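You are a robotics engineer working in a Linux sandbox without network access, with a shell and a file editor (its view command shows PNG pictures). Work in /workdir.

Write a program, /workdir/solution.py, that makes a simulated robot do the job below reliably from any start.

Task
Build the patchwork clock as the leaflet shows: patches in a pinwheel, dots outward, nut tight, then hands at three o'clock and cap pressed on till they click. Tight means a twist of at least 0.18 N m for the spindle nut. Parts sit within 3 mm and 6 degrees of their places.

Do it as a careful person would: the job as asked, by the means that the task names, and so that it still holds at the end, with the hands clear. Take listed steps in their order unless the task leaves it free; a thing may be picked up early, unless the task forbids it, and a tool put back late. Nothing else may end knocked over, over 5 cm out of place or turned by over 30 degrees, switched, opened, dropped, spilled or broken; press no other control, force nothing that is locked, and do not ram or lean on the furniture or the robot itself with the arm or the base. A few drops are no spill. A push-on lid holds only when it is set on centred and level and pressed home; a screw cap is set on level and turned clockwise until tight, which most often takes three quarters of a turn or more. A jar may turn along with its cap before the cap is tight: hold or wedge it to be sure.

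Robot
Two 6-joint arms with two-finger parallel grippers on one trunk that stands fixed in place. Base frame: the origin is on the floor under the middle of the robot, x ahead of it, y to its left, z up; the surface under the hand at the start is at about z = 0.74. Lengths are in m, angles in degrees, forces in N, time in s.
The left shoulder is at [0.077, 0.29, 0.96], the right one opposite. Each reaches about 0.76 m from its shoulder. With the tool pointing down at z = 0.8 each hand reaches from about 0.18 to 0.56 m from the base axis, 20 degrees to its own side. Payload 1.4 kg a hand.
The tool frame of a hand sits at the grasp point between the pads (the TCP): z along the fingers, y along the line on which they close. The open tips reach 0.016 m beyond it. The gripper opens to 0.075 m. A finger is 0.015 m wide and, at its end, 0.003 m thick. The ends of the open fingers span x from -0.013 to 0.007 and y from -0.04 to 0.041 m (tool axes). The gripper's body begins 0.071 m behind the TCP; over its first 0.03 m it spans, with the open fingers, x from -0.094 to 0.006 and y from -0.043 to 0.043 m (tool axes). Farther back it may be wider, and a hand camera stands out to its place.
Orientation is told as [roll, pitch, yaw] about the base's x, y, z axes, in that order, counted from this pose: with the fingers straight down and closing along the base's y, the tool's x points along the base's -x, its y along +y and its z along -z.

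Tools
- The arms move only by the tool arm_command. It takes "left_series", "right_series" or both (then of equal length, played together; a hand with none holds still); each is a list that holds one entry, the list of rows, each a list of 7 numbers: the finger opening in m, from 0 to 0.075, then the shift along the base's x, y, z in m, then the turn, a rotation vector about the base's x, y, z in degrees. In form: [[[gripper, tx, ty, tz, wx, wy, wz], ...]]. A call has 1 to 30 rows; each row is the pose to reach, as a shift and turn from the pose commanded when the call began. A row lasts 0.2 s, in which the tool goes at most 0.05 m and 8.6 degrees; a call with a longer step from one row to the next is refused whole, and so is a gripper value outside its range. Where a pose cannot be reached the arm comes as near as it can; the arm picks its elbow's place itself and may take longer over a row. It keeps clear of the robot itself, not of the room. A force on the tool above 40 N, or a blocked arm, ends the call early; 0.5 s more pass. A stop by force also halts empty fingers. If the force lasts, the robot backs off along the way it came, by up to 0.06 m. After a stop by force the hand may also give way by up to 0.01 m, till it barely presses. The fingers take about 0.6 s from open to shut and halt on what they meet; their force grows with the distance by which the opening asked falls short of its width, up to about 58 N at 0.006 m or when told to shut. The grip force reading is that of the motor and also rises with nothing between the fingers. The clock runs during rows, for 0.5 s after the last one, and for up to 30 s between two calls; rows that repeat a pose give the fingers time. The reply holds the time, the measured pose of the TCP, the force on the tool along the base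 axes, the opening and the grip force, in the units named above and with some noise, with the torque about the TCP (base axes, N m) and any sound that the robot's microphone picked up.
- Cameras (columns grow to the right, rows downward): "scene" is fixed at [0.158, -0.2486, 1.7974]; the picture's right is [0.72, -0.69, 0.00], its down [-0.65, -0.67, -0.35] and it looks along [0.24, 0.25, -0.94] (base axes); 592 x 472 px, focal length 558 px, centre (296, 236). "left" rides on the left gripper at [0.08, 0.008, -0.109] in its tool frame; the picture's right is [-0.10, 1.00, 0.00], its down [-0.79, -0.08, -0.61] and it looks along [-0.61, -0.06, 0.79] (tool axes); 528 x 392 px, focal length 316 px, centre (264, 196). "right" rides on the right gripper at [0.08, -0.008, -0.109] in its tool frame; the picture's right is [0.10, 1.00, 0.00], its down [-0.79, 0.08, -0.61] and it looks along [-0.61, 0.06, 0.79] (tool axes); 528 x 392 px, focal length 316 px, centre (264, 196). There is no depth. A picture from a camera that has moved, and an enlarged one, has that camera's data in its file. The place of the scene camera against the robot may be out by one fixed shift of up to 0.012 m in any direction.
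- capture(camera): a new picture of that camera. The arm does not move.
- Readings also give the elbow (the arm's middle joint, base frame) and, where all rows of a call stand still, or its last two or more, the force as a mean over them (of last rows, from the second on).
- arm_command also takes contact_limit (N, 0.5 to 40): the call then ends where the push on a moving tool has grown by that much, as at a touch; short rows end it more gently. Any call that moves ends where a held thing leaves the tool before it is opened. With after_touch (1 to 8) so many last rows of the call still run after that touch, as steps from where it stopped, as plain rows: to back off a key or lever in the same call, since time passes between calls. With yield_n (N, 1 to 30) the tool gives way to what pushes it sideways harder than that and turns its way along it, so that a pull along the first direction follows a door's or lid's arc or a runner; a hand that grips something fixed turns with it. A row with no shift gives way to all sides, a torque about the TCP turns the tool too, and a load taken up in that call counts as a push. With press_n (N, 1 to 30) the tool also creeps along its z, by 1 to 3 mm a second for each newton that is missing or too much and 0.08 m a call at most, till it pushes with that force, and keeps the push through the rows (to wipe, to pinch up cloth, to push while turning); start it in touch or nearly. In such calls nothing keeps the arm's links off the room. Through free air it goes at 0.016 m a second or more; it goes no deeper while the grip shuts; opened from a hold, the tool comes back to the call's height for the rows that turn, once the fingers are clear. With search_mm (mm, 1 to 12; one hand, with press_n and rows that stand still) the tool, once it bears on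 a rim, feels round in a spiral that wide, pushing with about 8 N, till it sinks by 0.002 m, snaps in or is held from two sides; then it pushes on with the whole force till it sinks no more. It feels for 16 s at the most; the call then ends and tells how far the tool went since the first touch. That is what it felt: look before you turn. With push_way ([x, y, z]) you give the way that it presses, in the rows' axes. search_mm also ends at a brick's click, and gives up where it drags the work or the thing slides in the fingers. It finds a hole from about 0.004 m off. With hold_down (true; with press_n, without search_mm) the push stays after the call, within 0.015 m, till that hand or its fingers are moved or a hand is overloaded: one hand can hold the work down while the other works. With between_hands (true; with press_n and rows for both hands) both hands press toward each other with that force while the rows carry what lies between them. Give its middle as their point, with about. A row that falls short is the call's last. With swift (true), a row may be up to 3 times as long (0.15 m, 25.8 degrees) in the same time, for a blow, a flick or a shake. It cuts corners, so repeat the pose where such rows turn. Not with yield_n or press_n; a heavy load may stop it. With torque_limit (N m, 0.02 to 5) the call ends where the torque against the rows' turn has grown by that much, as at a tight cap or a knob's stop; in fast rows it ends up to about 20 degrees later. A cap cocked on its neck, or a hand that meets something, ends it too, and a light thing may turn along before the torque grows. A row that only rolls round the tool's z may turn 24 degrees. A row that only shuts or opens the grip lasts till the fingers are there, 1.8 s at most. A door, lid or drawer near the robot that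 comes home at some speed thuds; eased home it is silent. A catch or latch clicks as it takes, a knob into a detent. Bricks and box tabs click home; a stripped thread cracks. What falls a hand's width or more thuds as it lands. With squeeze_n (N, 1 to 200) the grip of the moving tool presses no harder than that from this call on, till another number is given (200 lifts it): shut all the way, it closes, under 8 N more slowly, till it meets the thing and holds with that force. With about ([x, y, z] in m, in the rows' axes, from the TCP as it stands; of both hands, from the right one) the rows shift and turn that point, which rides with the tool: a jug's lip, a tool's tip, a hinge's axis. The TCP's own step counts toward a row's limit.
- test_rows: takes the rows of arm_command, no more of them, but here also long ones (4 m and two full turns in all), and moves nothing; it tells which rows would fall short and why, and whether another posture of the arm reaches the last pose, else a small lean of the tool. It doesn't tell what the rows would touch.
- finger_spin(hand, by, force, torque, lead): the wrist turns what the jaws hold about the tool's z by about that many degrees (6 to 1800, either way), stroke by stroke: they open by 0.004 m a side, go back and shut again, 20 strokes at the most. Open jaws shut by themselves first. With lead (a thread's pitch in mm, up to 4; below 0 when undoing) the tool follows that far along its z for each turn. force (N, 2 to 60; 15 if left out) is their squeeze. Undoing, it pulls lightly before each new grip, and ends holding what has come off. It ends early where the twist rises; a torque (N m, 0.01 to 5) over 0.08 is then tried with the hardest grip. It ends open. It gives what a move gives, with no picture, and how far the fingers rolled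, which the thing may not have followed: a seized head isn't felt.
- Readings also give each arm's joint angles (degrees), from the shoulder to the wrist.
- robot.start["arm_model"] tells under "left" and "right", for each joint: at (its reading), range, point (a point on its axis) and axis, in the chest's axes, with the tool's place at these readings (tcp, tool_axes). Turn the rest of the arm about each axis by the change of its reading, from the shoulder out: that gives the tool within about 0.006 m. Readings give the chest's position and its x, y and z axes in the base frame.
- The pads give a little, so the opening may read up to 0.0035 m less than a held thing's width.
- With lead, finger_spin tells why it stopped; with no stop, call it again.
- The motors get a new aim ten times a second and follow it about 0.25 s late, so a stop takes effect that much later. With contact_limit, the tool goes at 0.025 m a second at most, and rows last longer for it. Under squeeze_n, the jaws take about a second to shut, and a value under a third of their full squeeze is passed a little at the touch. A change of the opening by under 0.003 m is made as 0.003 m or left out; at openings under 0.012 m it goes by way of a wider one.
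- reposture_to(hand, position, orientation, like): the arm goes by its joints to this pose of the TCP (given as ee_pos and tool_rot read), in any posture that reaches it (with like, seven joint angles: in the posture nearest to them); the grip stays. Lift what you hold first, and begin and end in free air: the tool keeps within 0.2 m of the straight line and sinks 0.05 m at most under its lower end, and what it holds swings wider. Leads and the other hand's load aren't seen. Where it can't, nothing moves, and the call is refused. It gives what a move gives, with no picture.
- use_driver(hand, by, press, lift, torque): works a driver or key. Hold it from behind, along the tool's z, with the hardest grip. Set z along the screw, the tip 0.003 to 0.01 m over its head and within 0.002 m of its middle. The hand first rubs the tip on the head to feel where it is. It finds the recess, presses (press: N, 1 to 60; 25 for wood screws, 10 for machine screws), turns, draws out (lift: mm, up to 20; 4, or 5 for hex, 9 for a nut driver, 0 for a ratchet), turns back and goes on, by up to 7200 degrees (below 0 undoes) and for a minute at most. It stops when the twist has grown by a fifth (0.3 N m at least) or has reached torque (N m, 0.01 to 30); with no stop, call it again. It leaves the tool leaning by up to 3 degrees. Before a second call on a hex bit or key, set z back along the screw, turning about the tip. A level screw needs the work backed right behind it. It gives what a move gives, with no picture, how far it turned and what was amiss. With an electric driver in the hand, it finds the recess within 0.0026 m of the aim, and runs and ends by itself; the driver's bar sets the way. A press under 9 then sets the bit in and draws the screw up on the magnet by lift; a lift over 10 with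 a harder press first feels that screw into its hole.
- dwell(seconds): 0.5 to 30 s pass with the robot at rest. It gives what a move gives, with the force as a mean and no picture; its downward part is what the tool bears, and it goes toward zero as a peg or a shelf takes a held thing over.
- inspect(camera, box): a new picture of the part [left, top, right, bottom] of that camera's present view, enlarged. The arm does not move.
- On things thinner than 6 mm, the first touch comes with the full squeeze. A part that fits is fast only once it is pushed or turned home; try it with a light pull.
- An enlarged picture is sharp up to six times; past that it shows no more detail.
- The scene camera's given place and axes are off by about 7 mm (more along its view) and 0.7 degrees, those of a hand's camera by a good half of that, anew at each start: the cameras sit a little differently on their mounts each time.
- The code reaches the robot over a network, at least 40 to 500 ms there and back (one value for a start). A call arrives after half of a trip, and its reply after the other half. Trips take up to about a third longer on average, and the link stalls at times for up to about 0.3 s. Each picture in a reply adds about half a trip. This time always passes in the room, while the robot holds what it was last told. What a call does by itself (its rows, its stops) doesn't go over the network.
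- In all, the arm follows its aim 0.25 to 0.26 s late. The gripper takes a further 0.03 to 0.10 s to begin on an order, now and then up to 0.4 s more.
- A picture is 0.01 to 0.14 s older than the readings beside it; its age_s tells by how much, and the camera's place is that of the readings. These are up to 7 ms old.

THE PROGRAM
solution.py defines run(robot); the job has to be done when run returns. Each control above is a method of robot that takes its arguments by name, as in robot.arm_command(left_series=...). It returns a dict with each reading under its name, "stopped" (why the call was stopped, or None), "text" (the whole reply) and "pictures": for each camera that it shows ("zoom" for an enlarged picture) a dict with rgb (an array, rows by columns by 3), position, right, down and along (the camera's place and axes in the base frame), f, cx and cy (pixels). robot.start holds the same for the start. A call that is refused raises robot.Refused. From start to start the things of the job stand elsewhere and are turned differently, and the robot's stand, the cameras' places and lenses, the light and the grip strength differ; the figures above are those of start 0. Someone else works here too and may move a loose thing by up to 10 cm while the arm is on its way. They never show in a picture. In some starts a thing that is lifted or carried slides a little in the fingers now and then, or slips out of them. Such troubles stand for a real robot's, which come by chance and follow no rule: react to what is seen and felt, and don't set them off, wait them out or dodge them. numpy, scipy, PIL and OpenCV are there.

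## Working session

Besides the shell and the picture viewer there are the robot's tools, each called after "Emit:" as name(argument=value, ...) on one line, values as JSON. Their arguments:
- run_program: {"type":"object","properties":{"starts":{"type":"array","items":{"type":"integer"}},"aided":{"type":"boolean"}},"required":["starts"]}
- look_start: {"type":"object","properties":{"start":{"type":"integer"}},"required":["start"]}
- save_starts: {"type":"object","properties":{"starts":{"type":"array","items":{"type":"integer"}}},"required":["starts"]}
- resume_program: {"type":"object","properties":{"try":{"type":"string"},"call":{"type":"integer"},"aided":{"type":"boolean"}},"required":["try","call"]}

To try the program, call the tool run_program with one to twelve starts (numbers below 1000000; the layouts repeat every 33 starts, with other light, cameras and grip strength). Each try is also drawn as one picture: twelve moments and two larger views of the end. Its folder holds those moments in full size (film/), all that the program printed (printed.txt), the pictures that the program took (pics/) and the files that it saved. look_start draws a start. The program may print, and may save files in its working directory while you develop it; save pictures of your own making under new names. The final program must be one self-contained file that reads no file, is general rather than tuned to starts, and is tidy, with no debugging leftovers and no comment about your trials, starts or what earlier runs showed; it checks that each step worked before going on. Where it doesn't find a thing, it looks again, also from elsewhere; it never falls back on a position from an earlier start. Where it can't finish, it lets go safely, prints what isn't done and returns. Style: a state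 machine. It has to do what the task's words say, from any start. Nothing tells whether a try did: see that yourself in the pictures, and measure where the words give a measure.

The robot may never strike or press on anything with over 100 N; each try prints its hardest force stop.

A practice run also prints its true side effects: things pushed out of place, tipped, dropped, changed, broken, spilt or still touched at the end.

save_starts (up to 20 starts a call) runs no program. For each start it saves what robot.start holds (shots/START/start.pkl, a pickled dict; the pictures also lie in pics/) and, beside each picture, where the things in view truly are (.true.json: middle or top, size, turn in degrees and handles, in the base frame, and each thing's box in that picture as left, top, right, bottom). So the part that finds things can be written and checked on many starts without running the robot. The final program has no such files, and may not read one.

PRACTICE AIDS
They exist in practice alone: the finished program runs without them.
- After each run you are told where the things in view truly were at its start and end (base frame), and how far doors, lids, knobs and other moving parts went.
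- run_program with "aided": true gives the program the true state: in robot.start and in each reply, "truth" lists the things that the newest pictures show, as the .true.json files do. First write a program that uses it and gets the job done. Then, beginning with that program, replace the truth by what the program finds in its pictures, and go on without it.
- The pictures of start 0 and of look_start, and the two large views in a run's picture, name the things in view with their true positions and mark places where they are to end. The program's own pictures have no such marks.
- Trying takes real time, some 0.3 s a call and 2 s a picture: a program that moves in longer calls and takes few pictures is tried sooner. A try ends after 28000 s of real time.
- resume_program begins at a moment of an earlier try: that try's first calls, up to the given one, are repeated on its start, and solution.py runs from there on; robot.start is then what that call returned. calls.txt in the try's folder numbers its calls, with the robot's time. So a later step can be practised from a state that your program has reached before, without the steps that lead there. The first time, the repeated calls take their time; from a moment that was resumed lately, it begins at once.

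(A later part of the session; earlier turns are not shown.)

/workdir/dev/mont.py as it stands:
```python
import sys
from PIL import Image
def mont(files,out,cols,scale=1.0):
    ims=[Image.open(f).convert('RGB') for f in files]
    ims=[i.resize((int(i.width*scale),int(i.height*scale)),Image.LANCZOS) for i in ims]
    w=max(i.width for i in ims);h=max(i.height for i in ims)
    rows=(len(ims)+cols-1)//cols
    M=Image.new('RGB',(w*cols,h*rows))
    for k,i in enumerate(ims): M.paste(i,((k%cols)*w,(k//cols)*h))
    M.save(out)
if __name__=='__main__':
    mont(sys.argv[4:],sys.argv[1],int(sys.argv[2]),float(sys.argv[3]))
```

Emit:
run_program(starts=[0,3,8], aided=true)

```text
start 0: the program ran to its end; ended at 1 s after 7 calls; force stops 0; side effects: none; picture: runs/004_start0/film.png
truly, at the start (base frame, m): clock board middle [0.452, 0.096, 0.782], turned -92.0 degrees; clock patch middle [0.357, 0.254, 0.756], turned 99.0 degrees; clock patch middle [0.391, 0.432, 0.755], turned 138.0 degrees; clock patch middle [0.544, 0.248, 0.758], turned 166.0 degrees; clock patch middle [0.52, 0.409, 0.758], turned -87.0 degrees; hour strip middle [0.575, -0.072, 0.753], turned -134.0 degrees; hour strip middle [0.478, -0.238, 0.753], turned -103.0 degrees; hour strip middle [0.55, -0.158, 0.753], turned -90.0 degrees; hour strip middle [0.576, -0.215, 0.753], turned 174.0 degrees; centre square middle [0.49, -0.089, 0.755], turned -135.0 degrees; spindle nut middle [0.46, -0.13, 0.75], turned 180.0 degrees; hour hand middle [0.381, -0.059, 0.757], turned 158.0 degrees; minute hand middle [0.347, -0.19, 0.752], turned 90.0 degrees; spindle cap middle [0.496, -0.173, 0.752], turned 54.0 degrees; patch board middle [0.464, 0.317, 0.743], turned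 -90.0 degrees; clock parts board middle [0.48, -0.13, 0.746], turned -90.0 degrees
truly, at the end (base frame, m): clock board middle [0.452, 0.096, 0.782], turned -92.0 degrees; clock patch middle [0.357, 0.254, 0.756], turned 99.0 degrees; clock patch middle [0.391, 0.432, 0.755], turned 138.0 degrees; clock patch middle [0.544, 0.248, 0.758], turned 166.0 degrees; clock patch middle [0.52, 0.409, 0.758], turned -87.0 degrees; hour strip middle [0.575, -0.072, 0.753], turned -134.0 degrees; hour strip middle [0.478, -0.238, 0.753], turned -103.0 degrees; hour strip middle [0.55, -0.158, 0.753], turned -90.0 degrees; hour strip middle [0.576, -0.215, 0.753], turned 174.0 degrees; centre square middle [0.49, -0.089, 0.755], turned -135.0 degrees; spindle nut middle [0.46, -0.13, 0.75], turned 180.0 degrees; hour hand middle [0.381, -0.059, 0.757], turned 158.0 degrees; minute hand middle [0.347, -0.19, 0.752], turned 90.0 degrees; spindle cap middle [0.496, -0.173, 0.752], turned 54.0 degrees; patch board middle [0.464, 0.317, 0.743], turned -90.0 degrees; clock parts board middle [0.48, -0.13, 0.746], turned -90.0 degrees
14, 0.012], 'yaw': 54.0, 'tilt': 0, 'foot_top_z': [0.746, 0.758]}, {'name': 'patch board', 'centre': [0.464, 0.317, 0.743], 'size': [0.2, 0.2, 0.006], 'yaw': -90.0, 'tilt': 0, 'foot_top_z': [0.74, 0.746]}, {'name': 'clock parts board', 'centre': [0.48, -0.13, 0.746], 'size': [0.23, 0.23, 0.013], 'yaw': -90.0, 'tilt': 0, 'foot_top_z': [0.74, 0.753]}]
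5.90 times; it has an f, cx and cy of its own
{'position': array([ 0.158 , -0.2486,  1.7974]), 'right': array([ 0.7195, -0.6945,  0.    ]), 'down': array([-0.65  , -0.6735, -0.352 ]), 'along': array([ 0.2445,  0.2533, -0.936 ]), 'f': 3290.9, 'cx': -81.6, 'cy': 1392.4, 'age_s': 0.025, 'rgb': (472, 592, 3)}
5.24 times; it has an f, cx and cy of its own
{'position': array([ 0.158 , -0.2486,  1.7974]), 'right': array([ 0.7195, -0.6945,  0.    ]), 'down': array([-0.65  , -0.6735, -0.352 ]), 'along': array([ 0.2445,  0.2533, -0.936 ]), 'f': 2925.2, 'cx': -537.9, 'cy': 1027.9, 'age_s': 0.045, 'rgb': (472, 592, 3)}
5.38 times; it has an f, cx and cy of its own
{'position': array([ 0.158 , -0.2486,  1.7974]), 'right': array([ 0.7195, -0.6945,  0.    ]), 'down': array([-0.65  , -0.6735, -0.352 ]), 'along': array([ 0.2445,  0.2533, -0.936 ]), 'f': 3001.8, 'cx': 32.3, 'cy': 1035.2, 'age_s': 0.051, 'rgb': (472, 592, 3)}
5.38 times; it has an f, cx and cy of its own
{'position': array([ 0.158 , -0.2486,  1.7974]), 'right': array([ 0.7195, -0.6945,  0.    ]), 'down': array([-0.65  , -0.6735, -0.352 ]), 'along': array([ 0.2445,  0.2533, -0.936 ]), 'f': 3001.8, 'cx': -452.1, 'cy': 793.0, 'age_s': 0.047, 'rgb': (472, 592, 3)}
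8.46 times; it has an f, cx and cy of its own
{'position': array([ 0.158 , -0.2486,  1.7974]), 'right': array([ 0.7195, -0.6945,  0.    ]), 'down': array([-0.65  , -0.6735, -0.352 ]), 'along': array([ 0.2445,  0.2533, -0.936 ]), 'f': 4717.2, 'cx': -33.8, 'cy': 1259.3, 'age_s': 0.033, 'rgb': (472, 592, 3)}
7.87 times; it has an f, cx and cy of its own
{'position': array([ 0.158 , -0.2486,  1.7974]), 'right': array([ 0.7195, -0.6945,  0.    ]), 'down': array([-0.65  , -0.6735, -0.352 ]), 'along': array([ 0.2445,  0.2533, -0.936 ]), 'f': 4387.8, 'cx': -659.8, 'cy': 794.5, 'age_s': 0.019, 'rgb': (472, 592, 3)}
3.63 times; it has an f, cx and cy of its own
{'position': array([ 0.158 , -0.2486,  1.7974]), 'right': array([ 0.7195, -0.6945,  0.    ]), 'down': array([-0.65  , -0.6735, -0.352 ]), 'along': array([ 0.2445,  0.2533, -0.936 ]), 'f': 2025.1, 'cx': 372.2, 'cy': 312.2, 'age_s': 0.039, 'rgb': (472, 592, 3)}

start 3: the program ran to its end; ended at 4 s after 6 calls; force stops 0; side effects: none; picture: runs/004_start3/film.png
truly, at the start (base frame, m): clock board middle [0.504, 0.044, 0.782], turned -99.0 degrees; clock patch middle [0.415, 0.215, 0.758], turned 0.0 degrees; clock patch middle [0.415, 0.315, 0.758], turned -90.0 degrees; clock patch middle [0.561, 0.211, 0.758], turned -113.0 degrees; clock patch middle [0.496, 0.34, 0.758], turned -106.0 degrees; hour strip middle [0.566, -0.09, 0.753], turned 48.0 degrees; hour strip middle [0.55, -0.152, 0.753], turned -90.0 degrees; hour strip middle [0.55, -0.208, 0.753], turned -90.0 degrees; hour strip middle [0.576, -0.257, 0.753], turned -97.0 degrees; centre square middle [0.475, -0.134, 0.755], turned -40.0 degrees; spindle nut middle [0.46, -0.18, 0.75], turned 180.0 degrees; hour hand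 middle [0.416, -0.108, 0.754], turned 45.0 degrees; minute hand middle [0.355, -0.235, 0.745], turned 93.0 degrees; spindle cap middle [0.46, -0.25, 0.752], turned 180.0 degrees; clock parts board middle [0.48, -0.18, 0.746], turned -90.0 degrees; patch board middle [0.465, 0.265, 0.743], turned -90.0 degrees
truly, at the end (base frame, m): clock board middle [0.504, 0.044, 0.782], turned -99.0 degrees; clock patch middle [0.415, 0.215, 0.758], turned 0.0 degrees; clock patch middle [0.415, 0.315, 0.758], turned -90.0 degrees; clock patch middle [0.561, 0.211, 0.758], turned -113.0 degrees; clock patch middle [0.496, 0.34, 0.758], turned -106.0 degrees; hour strip middle [0.566, -0.09, 0.753], turned 48.0 degrees; hour strip middle [0.55, -0.152, 0.753], turned -90.0 degrees; hour strip middle [0.55, -0.208, 0.753], turned -90.0 degrees; hour strip middle [0.576, -0.257, 0.753], turned -97.0 degrees; centre square middle [0.475, -0.134, 0.755], turned -40.0 degrees; spindle nut middle [0.46, -0.18, 0.75], turned 180.0 degrees; hour hand middle [0.416, -0.108, 0.754], turned 45.0 degrees; minute hand middle [0.355, -0.235, 0.745], turned 93.0 degrees; spindle cap middle [0.46, -0.25, 0.752], turned 180.0 degrees; clock parts board middle [0.48, -0.18, 0.746], turned -90.0 degrees; patch board middle [0.465, 0.265, 0.743], turned -90.0 degrees
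: 45.0, 'tilt': 18, 'foot_top_z': [0.743, 0.764]}, {'name': 'minute hand', 'centre': [0.355, -0.235, 0.745], 'size': [0.016, 0.076, 0.009], 'yaw': 93.0, 'tilt': 90, 'foot_top_z': [0.734, 0.757]}, {'name': 'spindle cap', 'centre': [0.46, -0.25, 0.752], 'size': [0.014, 0.014, 0.012], 'yaw': 180.0, 'tilt': 0, 'foot_top_z': [0.746, 0.758]}, {'name': 'clock parts board', 'centre': [0.48, -0.18, 0.746], 'size': [0.23, 0.23, 0.013], 'yaw': -90.0, 'tilt': 0, 'foot_top_z': [0.74, 0.753]}, {'name': 'patch board', 'centre': [0.465, 0.265, 0.743], 'size': [0.2, 0.2, 0.006], 'yaw': -90.0, 'tilt': 0, 'foot_top_z': [0.74, 0.746]}]
3.95 times; it has an f, cx and cy of its own
{'position': array([0.246 , 0.051 , 1.7155]), 'right': array([ 0.0026, -1.    ,  0.    ]), 'down': array([-0.9667, -0.0025, -0.256 ]), 'along': array([ 2.560e-01,  7.000e-04, -9.667e-01]), 'f': 2559.0, 'cx': 299.9, 'cy': 931.4, 'age_s': 0.105, 'rgb': (472, 592, 3)}
3.70 times; it has an f, cx and cy of its own
{'position': array([0.246 , 0.051 , 1.7155]), 'right': array([ 0.0026, -1.    ,  0.    ]), 'down': array([-0.9667, -0.0025, -0.256 ]), 'along': array([ 2.560e-01,  7.000e-04, -9.667e-01]), 'f': 2399.1, 'cx': -273.8, 'cy': 873.2, 'age_s': 0.088, 'rgb': (472, 592, 3)}
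5.92 times; it has an f, cx and cy of its own
{'position': array([0.246 , 0.051 , 1.7155]), 'right': array([ 0.0026, -1.    ,  0.    ]), 'down': array([-0.9667, -0.0025, -0.256 ]), 'along': array([ 2.560e-01,  7.000e-04, -9.667e-01]), 'f': 3838.6, 'cx': 213.1, 'cy': 952.3, 'age_s': 0.085, 'rgb': (472, 592, 3)}
7.40 times; it has an f, cx and cy of its own
{'position': array([0.246 , 0.051 , 1.7155]), 'right': array([ 0.0026, -1.    ,  0.    ]), 'down': array([-0.9667, -0.0025, -0.256 ]), 'along': array([ 2.560e-01,  7.000e-04, -9.667e-01]), 'f': 4798.2, 'cx': -769.6, 'cy': 1242.4, 'age_s': 0.105, 'rgb': (472, 592, 3)}
3.37 times; it has an f, cx and cy of its own
{'position': array([0.246 , 0.051 , 1.7155]), 'right': array([ 0.0026, -1.    ,  0.    ]), 'down': array([-0.9667, -0.0025, -0.256 ]), 'along': array([ 2.560e-01,  7.000e-04, -9.667e-01]), 'f': 2186.1, 'cx': 265.7, 'cy': 222.5, 'age_s': 0.081, 'rgb': (472, 592, 3)}
2.95 times; it has an f, cx and cy of its own
{'position': array([0.246 , 0.051 , 1.7155]), 'right': array([ 0.0026, -1.    ,  0.    ]), 'down': array([-0.9667, -0.0025, -0.256 ]), 'along': array([ 2.560e-01,  7.000e-04, -9.667e-01]), 'f': 1912.8, 'cx': -158.3, 'cy': 194.7, 'age_s': 0.107, 'rgb': (472, 592, 3)}

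start 8: the program ran to its end; ended at 4 s after 8 calls; force stops 0; side effects: none; picture: runs/004_start8/film.png
truly, at the start (base frame, m): clock board middle [0.45, 0.156, 0.782], turned -93.0 degrees; clock patch middle [0.369, 0.337, 0.758], turned 115.0 degrees; clock patch middle [0.353, 0.47, 0.755], turned -80.0 degrees; clock patch middle [0.584, 0.356, 0.752], turned -7.0 degrees; clock patch middle [0.548, 0.453, 0.758], turned 80.0 degrees; hour strip middle [0.355, 0.04, 0.748], turned 124.0 degrees; hour strip middle [0.55, -0.052, 0.753], turned -90.0 degrees; hour strip middle [0.578, 0.023, 0.753], turned -19.0 degrees; hour strip middle [0.536, -0.185, 0.753], turned 145.0 degrees; centre square middle [0.495, 0.025, 0.755], turned 88.0 degrees; spindle nut middle [0.439, -0.071, 0.75], turned 147.0 degrees; hour hand middle [0.361, -0.022, 0.753], turned 163.0 degrees; minute hand middle [0.399, -0.121, 0.757], turned -98.0 degrees; spindle cap middle [0.46, -0.15, 0.752], turned 180.0 degrees; clock parts board middle [0.48, -0.08, 0.746], turned -90.0 degrees; patch board middle [0.465, 0.365, 0.743], turned -90.0 degrees
truly, at the end (base frame, m): clock board middle [0.45, 0.156, 0.782], turned -93.0 degrees; clock patch middle [0.369, 0.337, 0.758], turned 115.0 degrees; clock patch middle [0.353, 0.47, 0.755], turned -80.0 degrees; clock patch middle [0.584, 0.356, 0.752], turned -7.0 degrees; clock patch middle [0.548, 0.453, 0.758], turned 80.0 degrees; hour strip middle [0.355, 0.04, 0.748], turned 124.0 degrees; hour strip middle [0.55, -0.052, 0.753], turned -90.0 degrees; hour strip middle [0.578, 0.023, 0.753], turned -19.0 degrees; hour strip middle [0.536, -0.185, 0.753], turned 145.0 degrees; centre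 square middle [0.495, 0.025, 0.755], turned 88.0 degrees; spindle nut middle [0.439, -0.071, 0.75], turned 147.0 degrees; hour hand middle [0.361, -0.022, 0.753], turned 163.0 degrees; minute hand middle [0.399, -0.121, 0.757], turned -98.0 degrees; spindle cap middle [0.46, -0.15, 0.752], turned 180.0 degrees; clock parts board middle [0.48, -0.08, 0.746], turned -90.0 degrees; patch board middle [0.465, 0.365, 0.743], turned -90.0 degrees
 -90.0, 'tilt': 0, 'foot_top_z': [0.74, 0.746]}]
3.70 times; it has an f, cx and cy of its own
{'position': array([ 0.2277, -0.623 ,  1.163 ]), 'right': array([ 0.9539, -0.3   ,  0.    ]), 'down': array([-0.1192, -0.3789, -0.9177]), 'along': array([ 0.2754,  0.8755, -0.3972]), 'f': 2364.8, 'cx': 392.2, 'cy': 110.2, 'age_s': 0.067, 'rgb': (472, 592, 3)}
3.93 times; it has an f, cx and cy of its own
{'position': array([ 0.2277, -0.623 ,  1.163 ]), 'right': array([ 0.9539, -0.3   ,  0.    ]), 'down': array([-0.1192, -0.3789, -0.9177]), 'along': array([ 0.2754,  0.8755, -0.3972]), 'f': 2513.9, 'cx': 437.6, 'cy': -251.7, 'age_s': 0.06, 'rgb': (472, 592, 3)}
3.70 times; it has an f, cx and cy of its own
{'position': array([ 0.2277, -0.623 ,  1.163 ]), 'right': array([ 0.9539, -0.3   ,  0.    ]), 'down': array([-0.1192, -0.3789, -0.9177]), 'along': array([ 0.2754,  0.8755, -0.3972]), 'f': 2364.8, 'cx': 22.2, 'cy': -148.8, 'age_s': 0.063, 'rgb': (472, 592, 3)}
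3.70 times; it has an f, cx and cy of its own
{'position': array([ 0.2277, -0.623 ,  1.163 ]), 'right': array([ 0.9539, -0.3   ,  0.    ]), 'down': array([-0.1192, -0.3789, -0.9177]), 'along': array([ 0.2754,  0.8755, -0.3972]), 'f': 2364.8, 'cx': -88.8, 'cy': -401.2, 'age_s': 0.056, 'rgb': (472, 592, 3)}
2.96 times; it has an f, cx and cy of its own
{'position': array([ 0.2277, -0.623 ,  1.163 ]), 'right': array([ 0.9539, -0.3   ,  0.    ]), 'down': array([-0.1192, -0.3789, -0.9177]), 'along': array([ 0.2754,  0.8755, -0.3972]), 'f': 1891.9, 'cx': 461.8, 'cy': 313.0, 'age_s': 0.106, 'rgb': (472, 592, 3)}
8.58 times; it has an f, cx and cy of its own
{'position': array([ 0.2277, -0.623 ,  1.163 ]), 'right': array([ 0.9539, -0.3   ,  0.    ]), 'down': array([-0.1192, -0.3789, -0.9177]), 'along': array([ 0.2754,  0.8755, -0.3972]), 'f': 5485.0, 'cx': 562.0, 'cy': 180.2, 'age_s': 0.052, 'rgb': (472, 592, 3)}
3.08 times; it has an f, cx and cy of its own
{'position': array([ 0.2277, -0.623 ,  1.163 ]), 'right': array([ 0.9539, -0.3   ,  0.    ]), 'down': array([-0.1192, -0.3789, -0.9177]), 'along': array([ 0.2754,  0.8755, -0.3972]), 'f': 1970.7, 'cx': -320.7, 'cy': 578.2, 'age_s': 0.045, 'rgb': (472, 592, 3)}
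2.45 times; it has an f, cx and cy of its own
{'position': array([ 0.2277, -0.623 ,  1.163 ]), 'right': array([ 0.9539, -0.3   ,  0.    ]), 'down': array([-0.1192, -0.3789, -0.9177]), 'along': array([ 0.2754,  0.8755, -0.3972]), 'f': 1563.5, 'cx': -132.1, 'cy': 226.2, 'age_s': 0.065, 'rgb': (472, 592, 3)}
```

```bash
cd /workdir && ls runs/004_start0 runs/004_start0/pics; python3 dev/mont.py dev/m1.png 3 1 runs/004_start0/pics/00[1-6]*.png;  python3 dev/mont.py dev/m2.png 3 1 runs/004_start3/pics/00[1-6]*.png; python3 dev/mont.py dev/m3.png 3 1 runs/004_start8/pics/00[1-8]*.png
```

```text
runs/004_start0:
calls.txt
film
film.png
pics
printed.txt
solution.py

runs/004_start0/pics:
000_left.json
000_left.png
000_right.json
000_right.png
000_scene.json
000_scene.png
001_zoom.json
001_zoom.png
002_zoom.json
002_zoom.png
003_zoom.json
003_zoom.png
004_zoom.json
004_zoom.png
005_zoom.json
005_zoom.png
006_zoom.json
006_zoom.png
007_zoom.json
007_zoom.png
```

View /workdir/dev/m1.png

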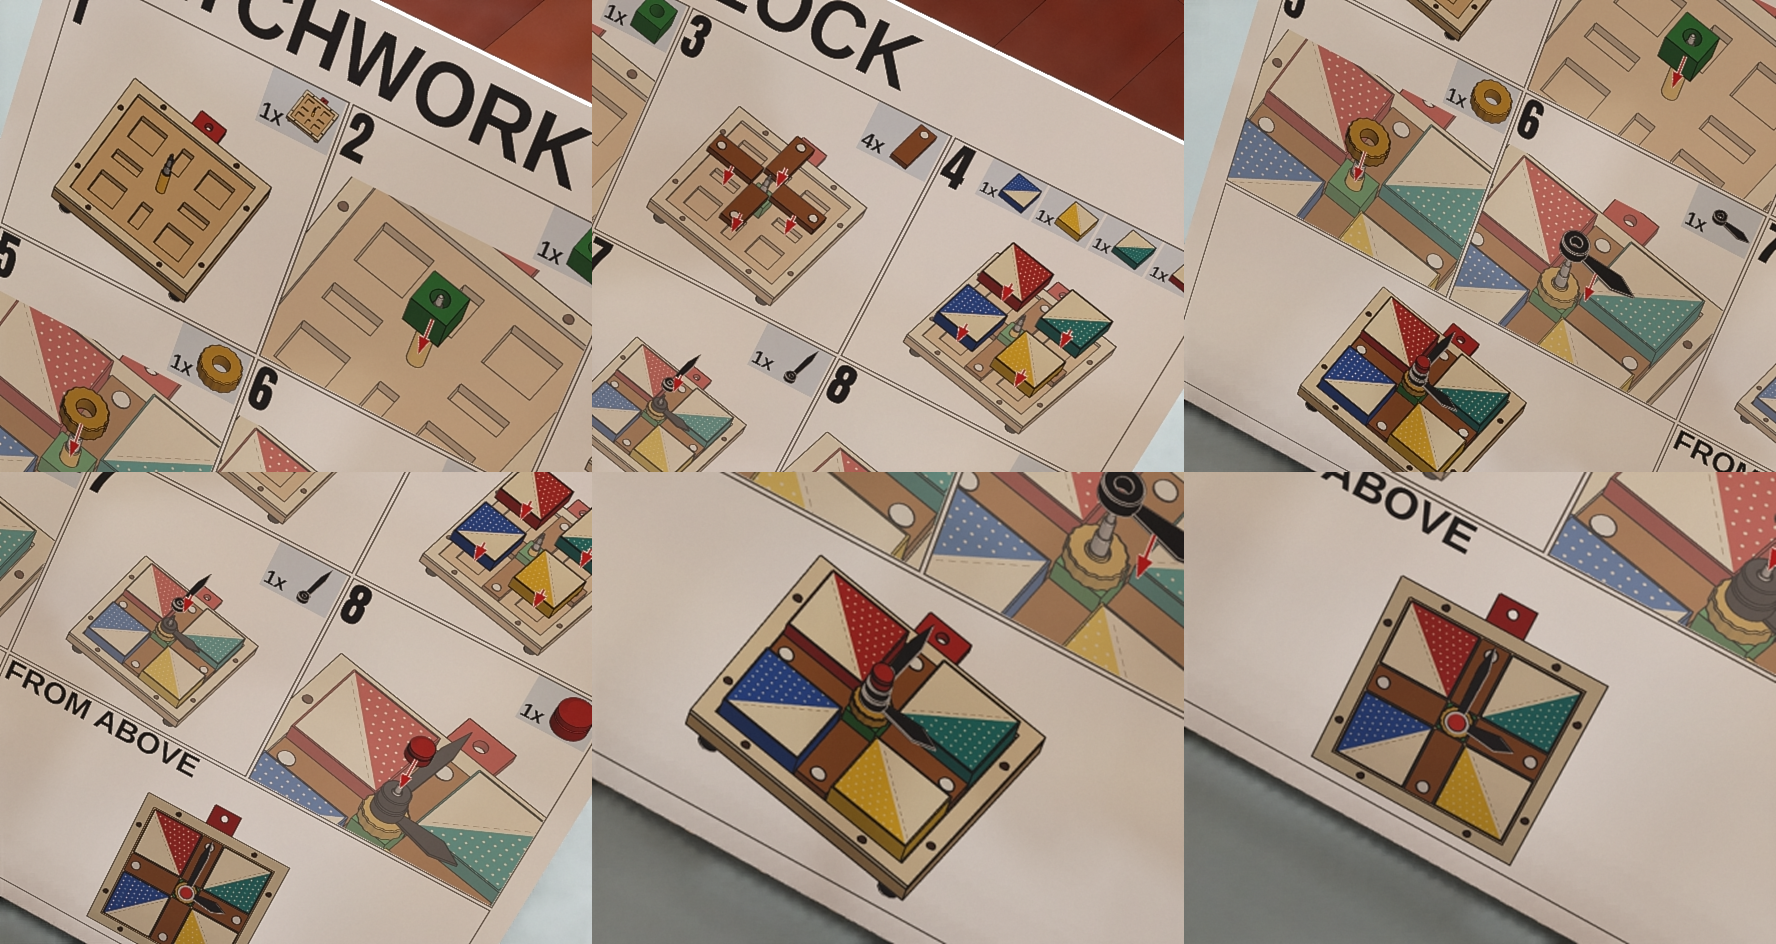

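View /workdir/dev/m2.png

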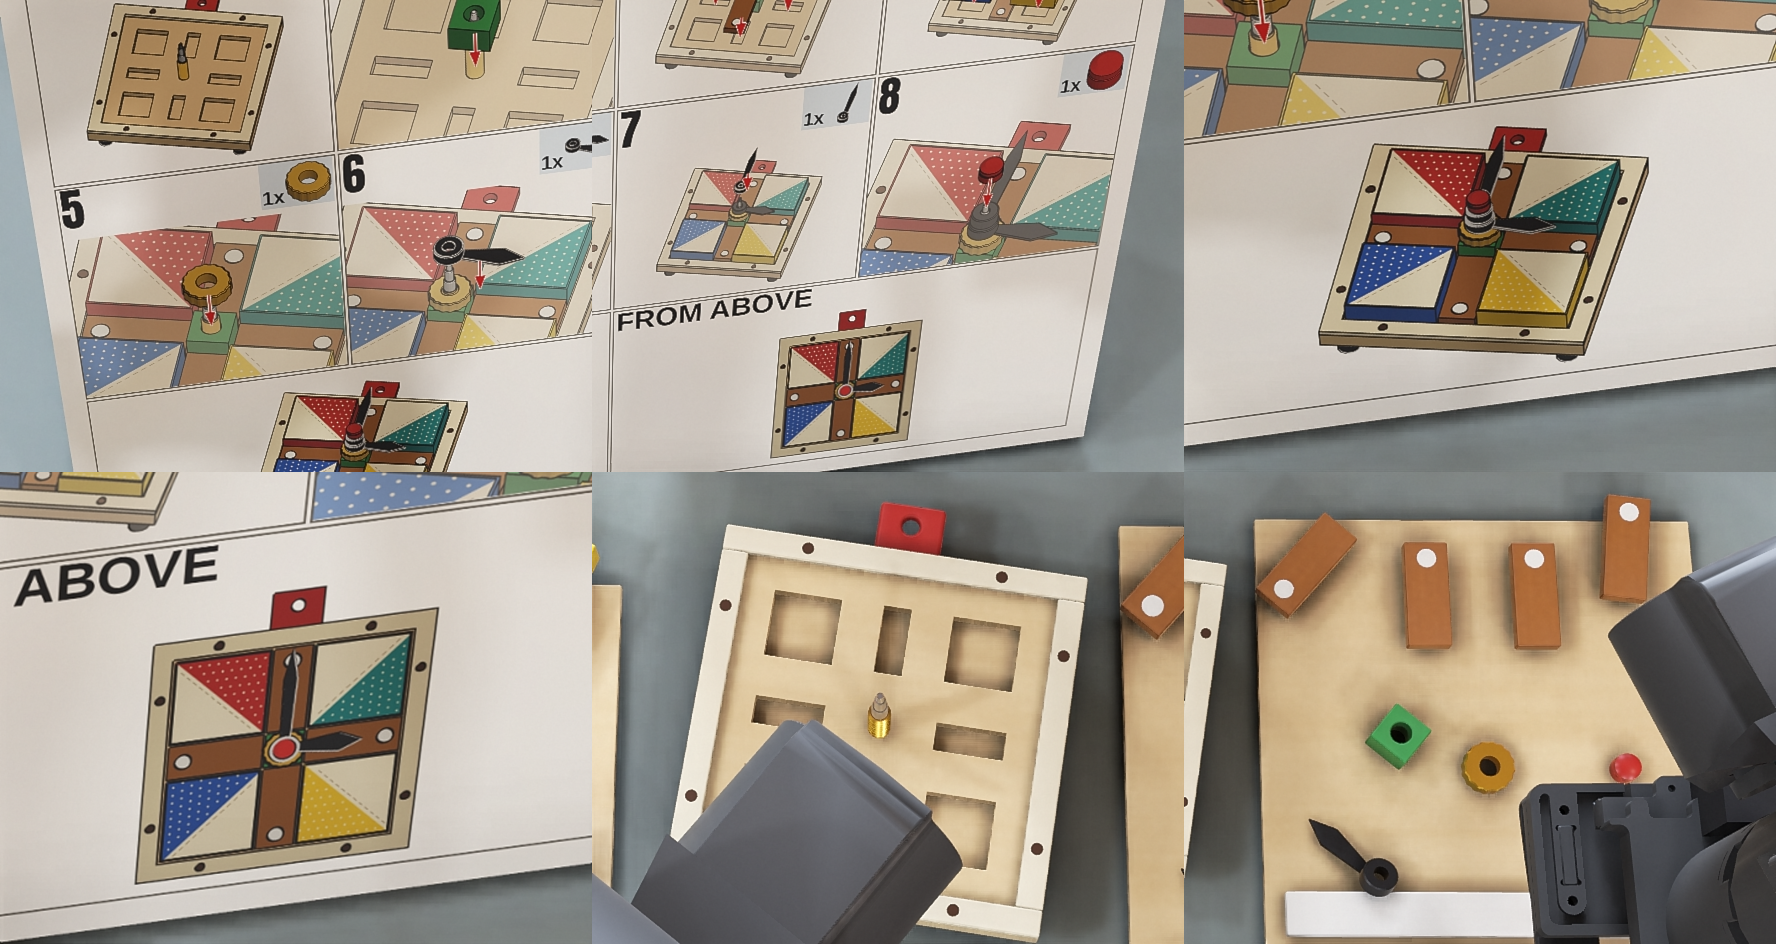

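View /workdir/dev/m3.png

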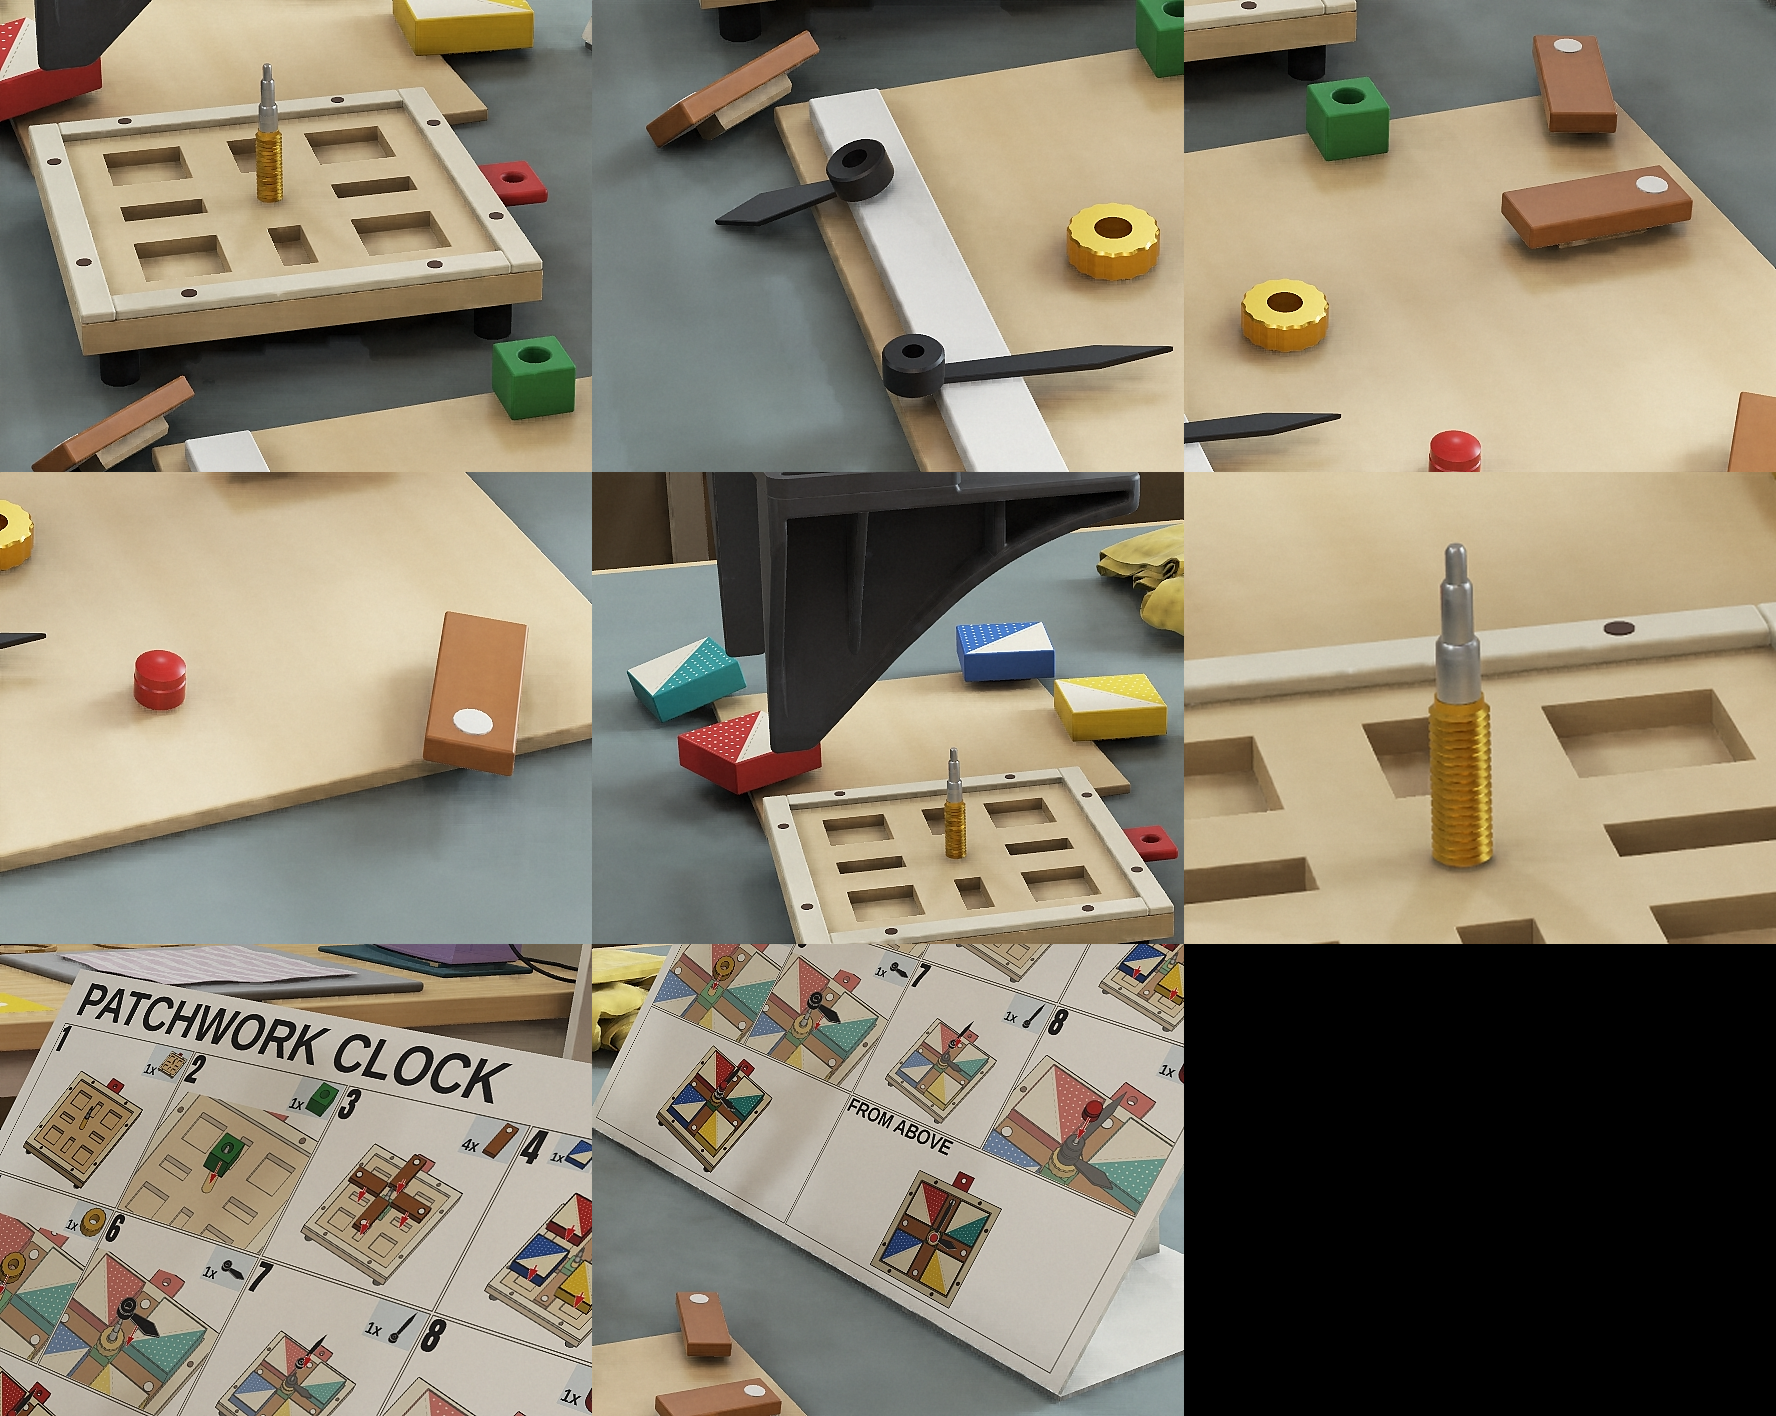

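```bash
cd /workdir && python3 - <<'E'
import json,pickle, numpy as np
ab={'clock patch':'P','hour strip':'S','centre square':'Q','spindle nut':'N','hour hand':'H','minute hand':'M','spindle cap':'C'}
allp={}
for s in range(33):
    d=json.load(open(f'/workdir/shots/{s}/pics/000_scene.true.json'))
    out=[]
    for t in d['things']:
        if t['name'] in ab:
            allp.setdefault(t['name'],[]).append(t['centre'])
            if t['tilt']>0 or t['name'].endswith('hand') or t['foot_top_z'][0]!=0.746: out.append(f"{ab[t['name']]}({t['centre'][0]:.2f},{t['centre'][1]:.2f},{int(round(t['centre'][2]*1000))} t{t['tilt']})")
    print(s,' '.join(out))
for k,v in allp.items(): print(k,np.min(v,0),np.max(v,0))
E
python3 dev/mont.py dev/m1.png 4 0.8 shots/{9,10,11,12,13,14,15,16,17,18,19,20}/scene.png;python3 dev/mont.py dev/m2.png 4 0.8 shots/{21,22,23,24,25,26,27,28,29,30,31,32}/scene.png
```

```text
0 P(0.36,0.25,756 t18) P(0.39,0.43,755 t11) H(0.38,-0.06,757 t0) M(0.35,-0.19,752 t12)
1 P(0.36,0.15,756 t17) P(0.36,0.23,757 t17) P(0.57,0.18,756 t18) P(0.58,0.28,756 t13) H(0.38,-0.18,757 t0) M(0.28,-0.27,744 t0)
2 H(0.42,-0.12,750 t0) M(0.23,-0.17,744 t0)
3 H(0.42,-0.11,754 t18) M(0.35,-0.23,745 t90)
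4 P(0.62,0.43,756 t14) H(0.43,0.01,757 t0) M(0.43,-0.14,758 t12)
5 P(0.48,0.43,752 t0) P(0.64,0.27,752 t0) H(0.41,-0.09,748 t22) M(0.40,-0.17,748 t5)
6 P(0.41,0.34,756 t19) H(0.43,-0.11,757 t0) M(0.36,-0.24,744 t0)
7 P(0.65,0.22,752 t0) P(0.63,0.31,752 t0) H(0.45,-0.16,757 t14) M(0.44,-0.21,759 t15)
8 P(0.35,0.47,755 t14) P(0.58,0.36,752 t0) S(0.35,0.04,748 t43) H(0.36,-0.02,753 t19) M(0.40,-0.12,757 t0)
9 P(0.40,0.39,752 t0) P(0.57,0.20,757 t16) H(0.41,-0.07,752 t17) M(0.28,-0.19,744 t0)
10 P(0.40,0.33,756 t12) H(0.38,-0.15,757 t0) M(0.30,-0.27,744 t0)
11 H(0.39,-0.11,757 t0) M(0.24,-0.21,744 t0)
12 P(0.28,0.30,752 t0) H(0.39,-0.11,757 t0) M(0.34,-0.24,745 t0)
13 P(0.38,0.37,757 t17) P(0.58,0.36,755 t16) H(0.36,-0.11,750 t39) M(0.40,-0.23,758 t12)
14 H(0.43,-0.13,750 t0) M(0.29,-0.22,744 t0)
15 P(0.64,0.16,752 t0) H(0.43,-0.15,757 t0) M(0.43,-0.27,757 t0)
16 H(0.44,-0.16,759 t19) M(0.40,-0.27,752 t13)
17 P(0.36,0.29,757 t17) P(0.38,0.42,757 t19) H(0.37,-0.06,757 t0) M(0.23,-0.13,744 t0)
18 P(0.61,0.40,752 t0) H(0.39,-0.02,760 t20) M(0.32,-0.17,744 t0)
19 P(0.36,0.26,756 t16) P(0.60,0.21,752 t0) H(0.44,-0.19,750 t0) M(0.36,-0.28,755 t16)
20 P(0.58,0.11,752 t0) H(0.39,-0.20,757 t0) M(0.33,-0.33,744 t0)
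21 H(0.35,-0.09,744 t0) M(0.35,-0.22,752 t12)
22 H(0.39,-0.11,757 t0) M(0.34,-0.20,744 t0)
23 P(0.33,0.29,752 t0) H(0.39,-0.11,757 t0) M(0.35,-0.23,745 t90)
24 P(0.48,0.44,752 t0) P(0.62,0.31,756 t14) H(0.43,-0.11,757 t0) M(0.47,-0.21,750 t0)
25 H(0.43,-0.06,757 t0) M(0.32,-0.16,744 t0)
26 P(0.57,0.14,756 t17) H(0.38,-0.21,758 t0) M(0.30,-0.27,744 t0)
27 P(0.41,0.37,756 t19) H(0.43,-0.11,757 t0) M(0.40,-0.25,746 t23)
28 P(0.48,0.44,755 t13) P(0.63,0.24,755 t16) H(0.41,-0.09,750 t27) M(0.30,-0.21,744 t0)
29 P(0.58,0.18,755 t16) H(0.37,-0.11,757 t32) M(0.30,-0.21,744 t0)
30 P(0.36,0.26,757 t16) P(0.59,0.34,752 t0) H(0.40,-0.10,754 t41) M(0.35,-0.18,748 t6)
31 P(0.47,0.37,757 t18) P(0.65,0.34,752 t0) H(0.44,-0.09,760 t20) M(0.29,-0.19,744 t0)
32 P(0.43,0.43,755 t14) P(0.60,0.29,752 t0) H(0.38,-0.07,757 t0) M(0.28,-0.16,744 t0)
clock patch [0.282 0.081 0.752] [0.649 0.47  0.758]
hour strip [ 0.355 -0.379  0.748] [0.639 0.04  0.753]
centre square [ 0.413 -0.383  0.755] [0.562 0.025 0.755]
spindle nut [ 0.439 -0.266  0.75 ] [ 0.544 -0.071  0.75 ]
hour hand [ 0.352 -0.206  0.744] [0.449 0.008 0.76 ]
minute hand [ 0.231 -0.325  0.744] [ 0.467 -0.121  0.759]
spindle cap [ 0.435 -0.356  0.752] [ 0.551 -0.15   0.752]
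```

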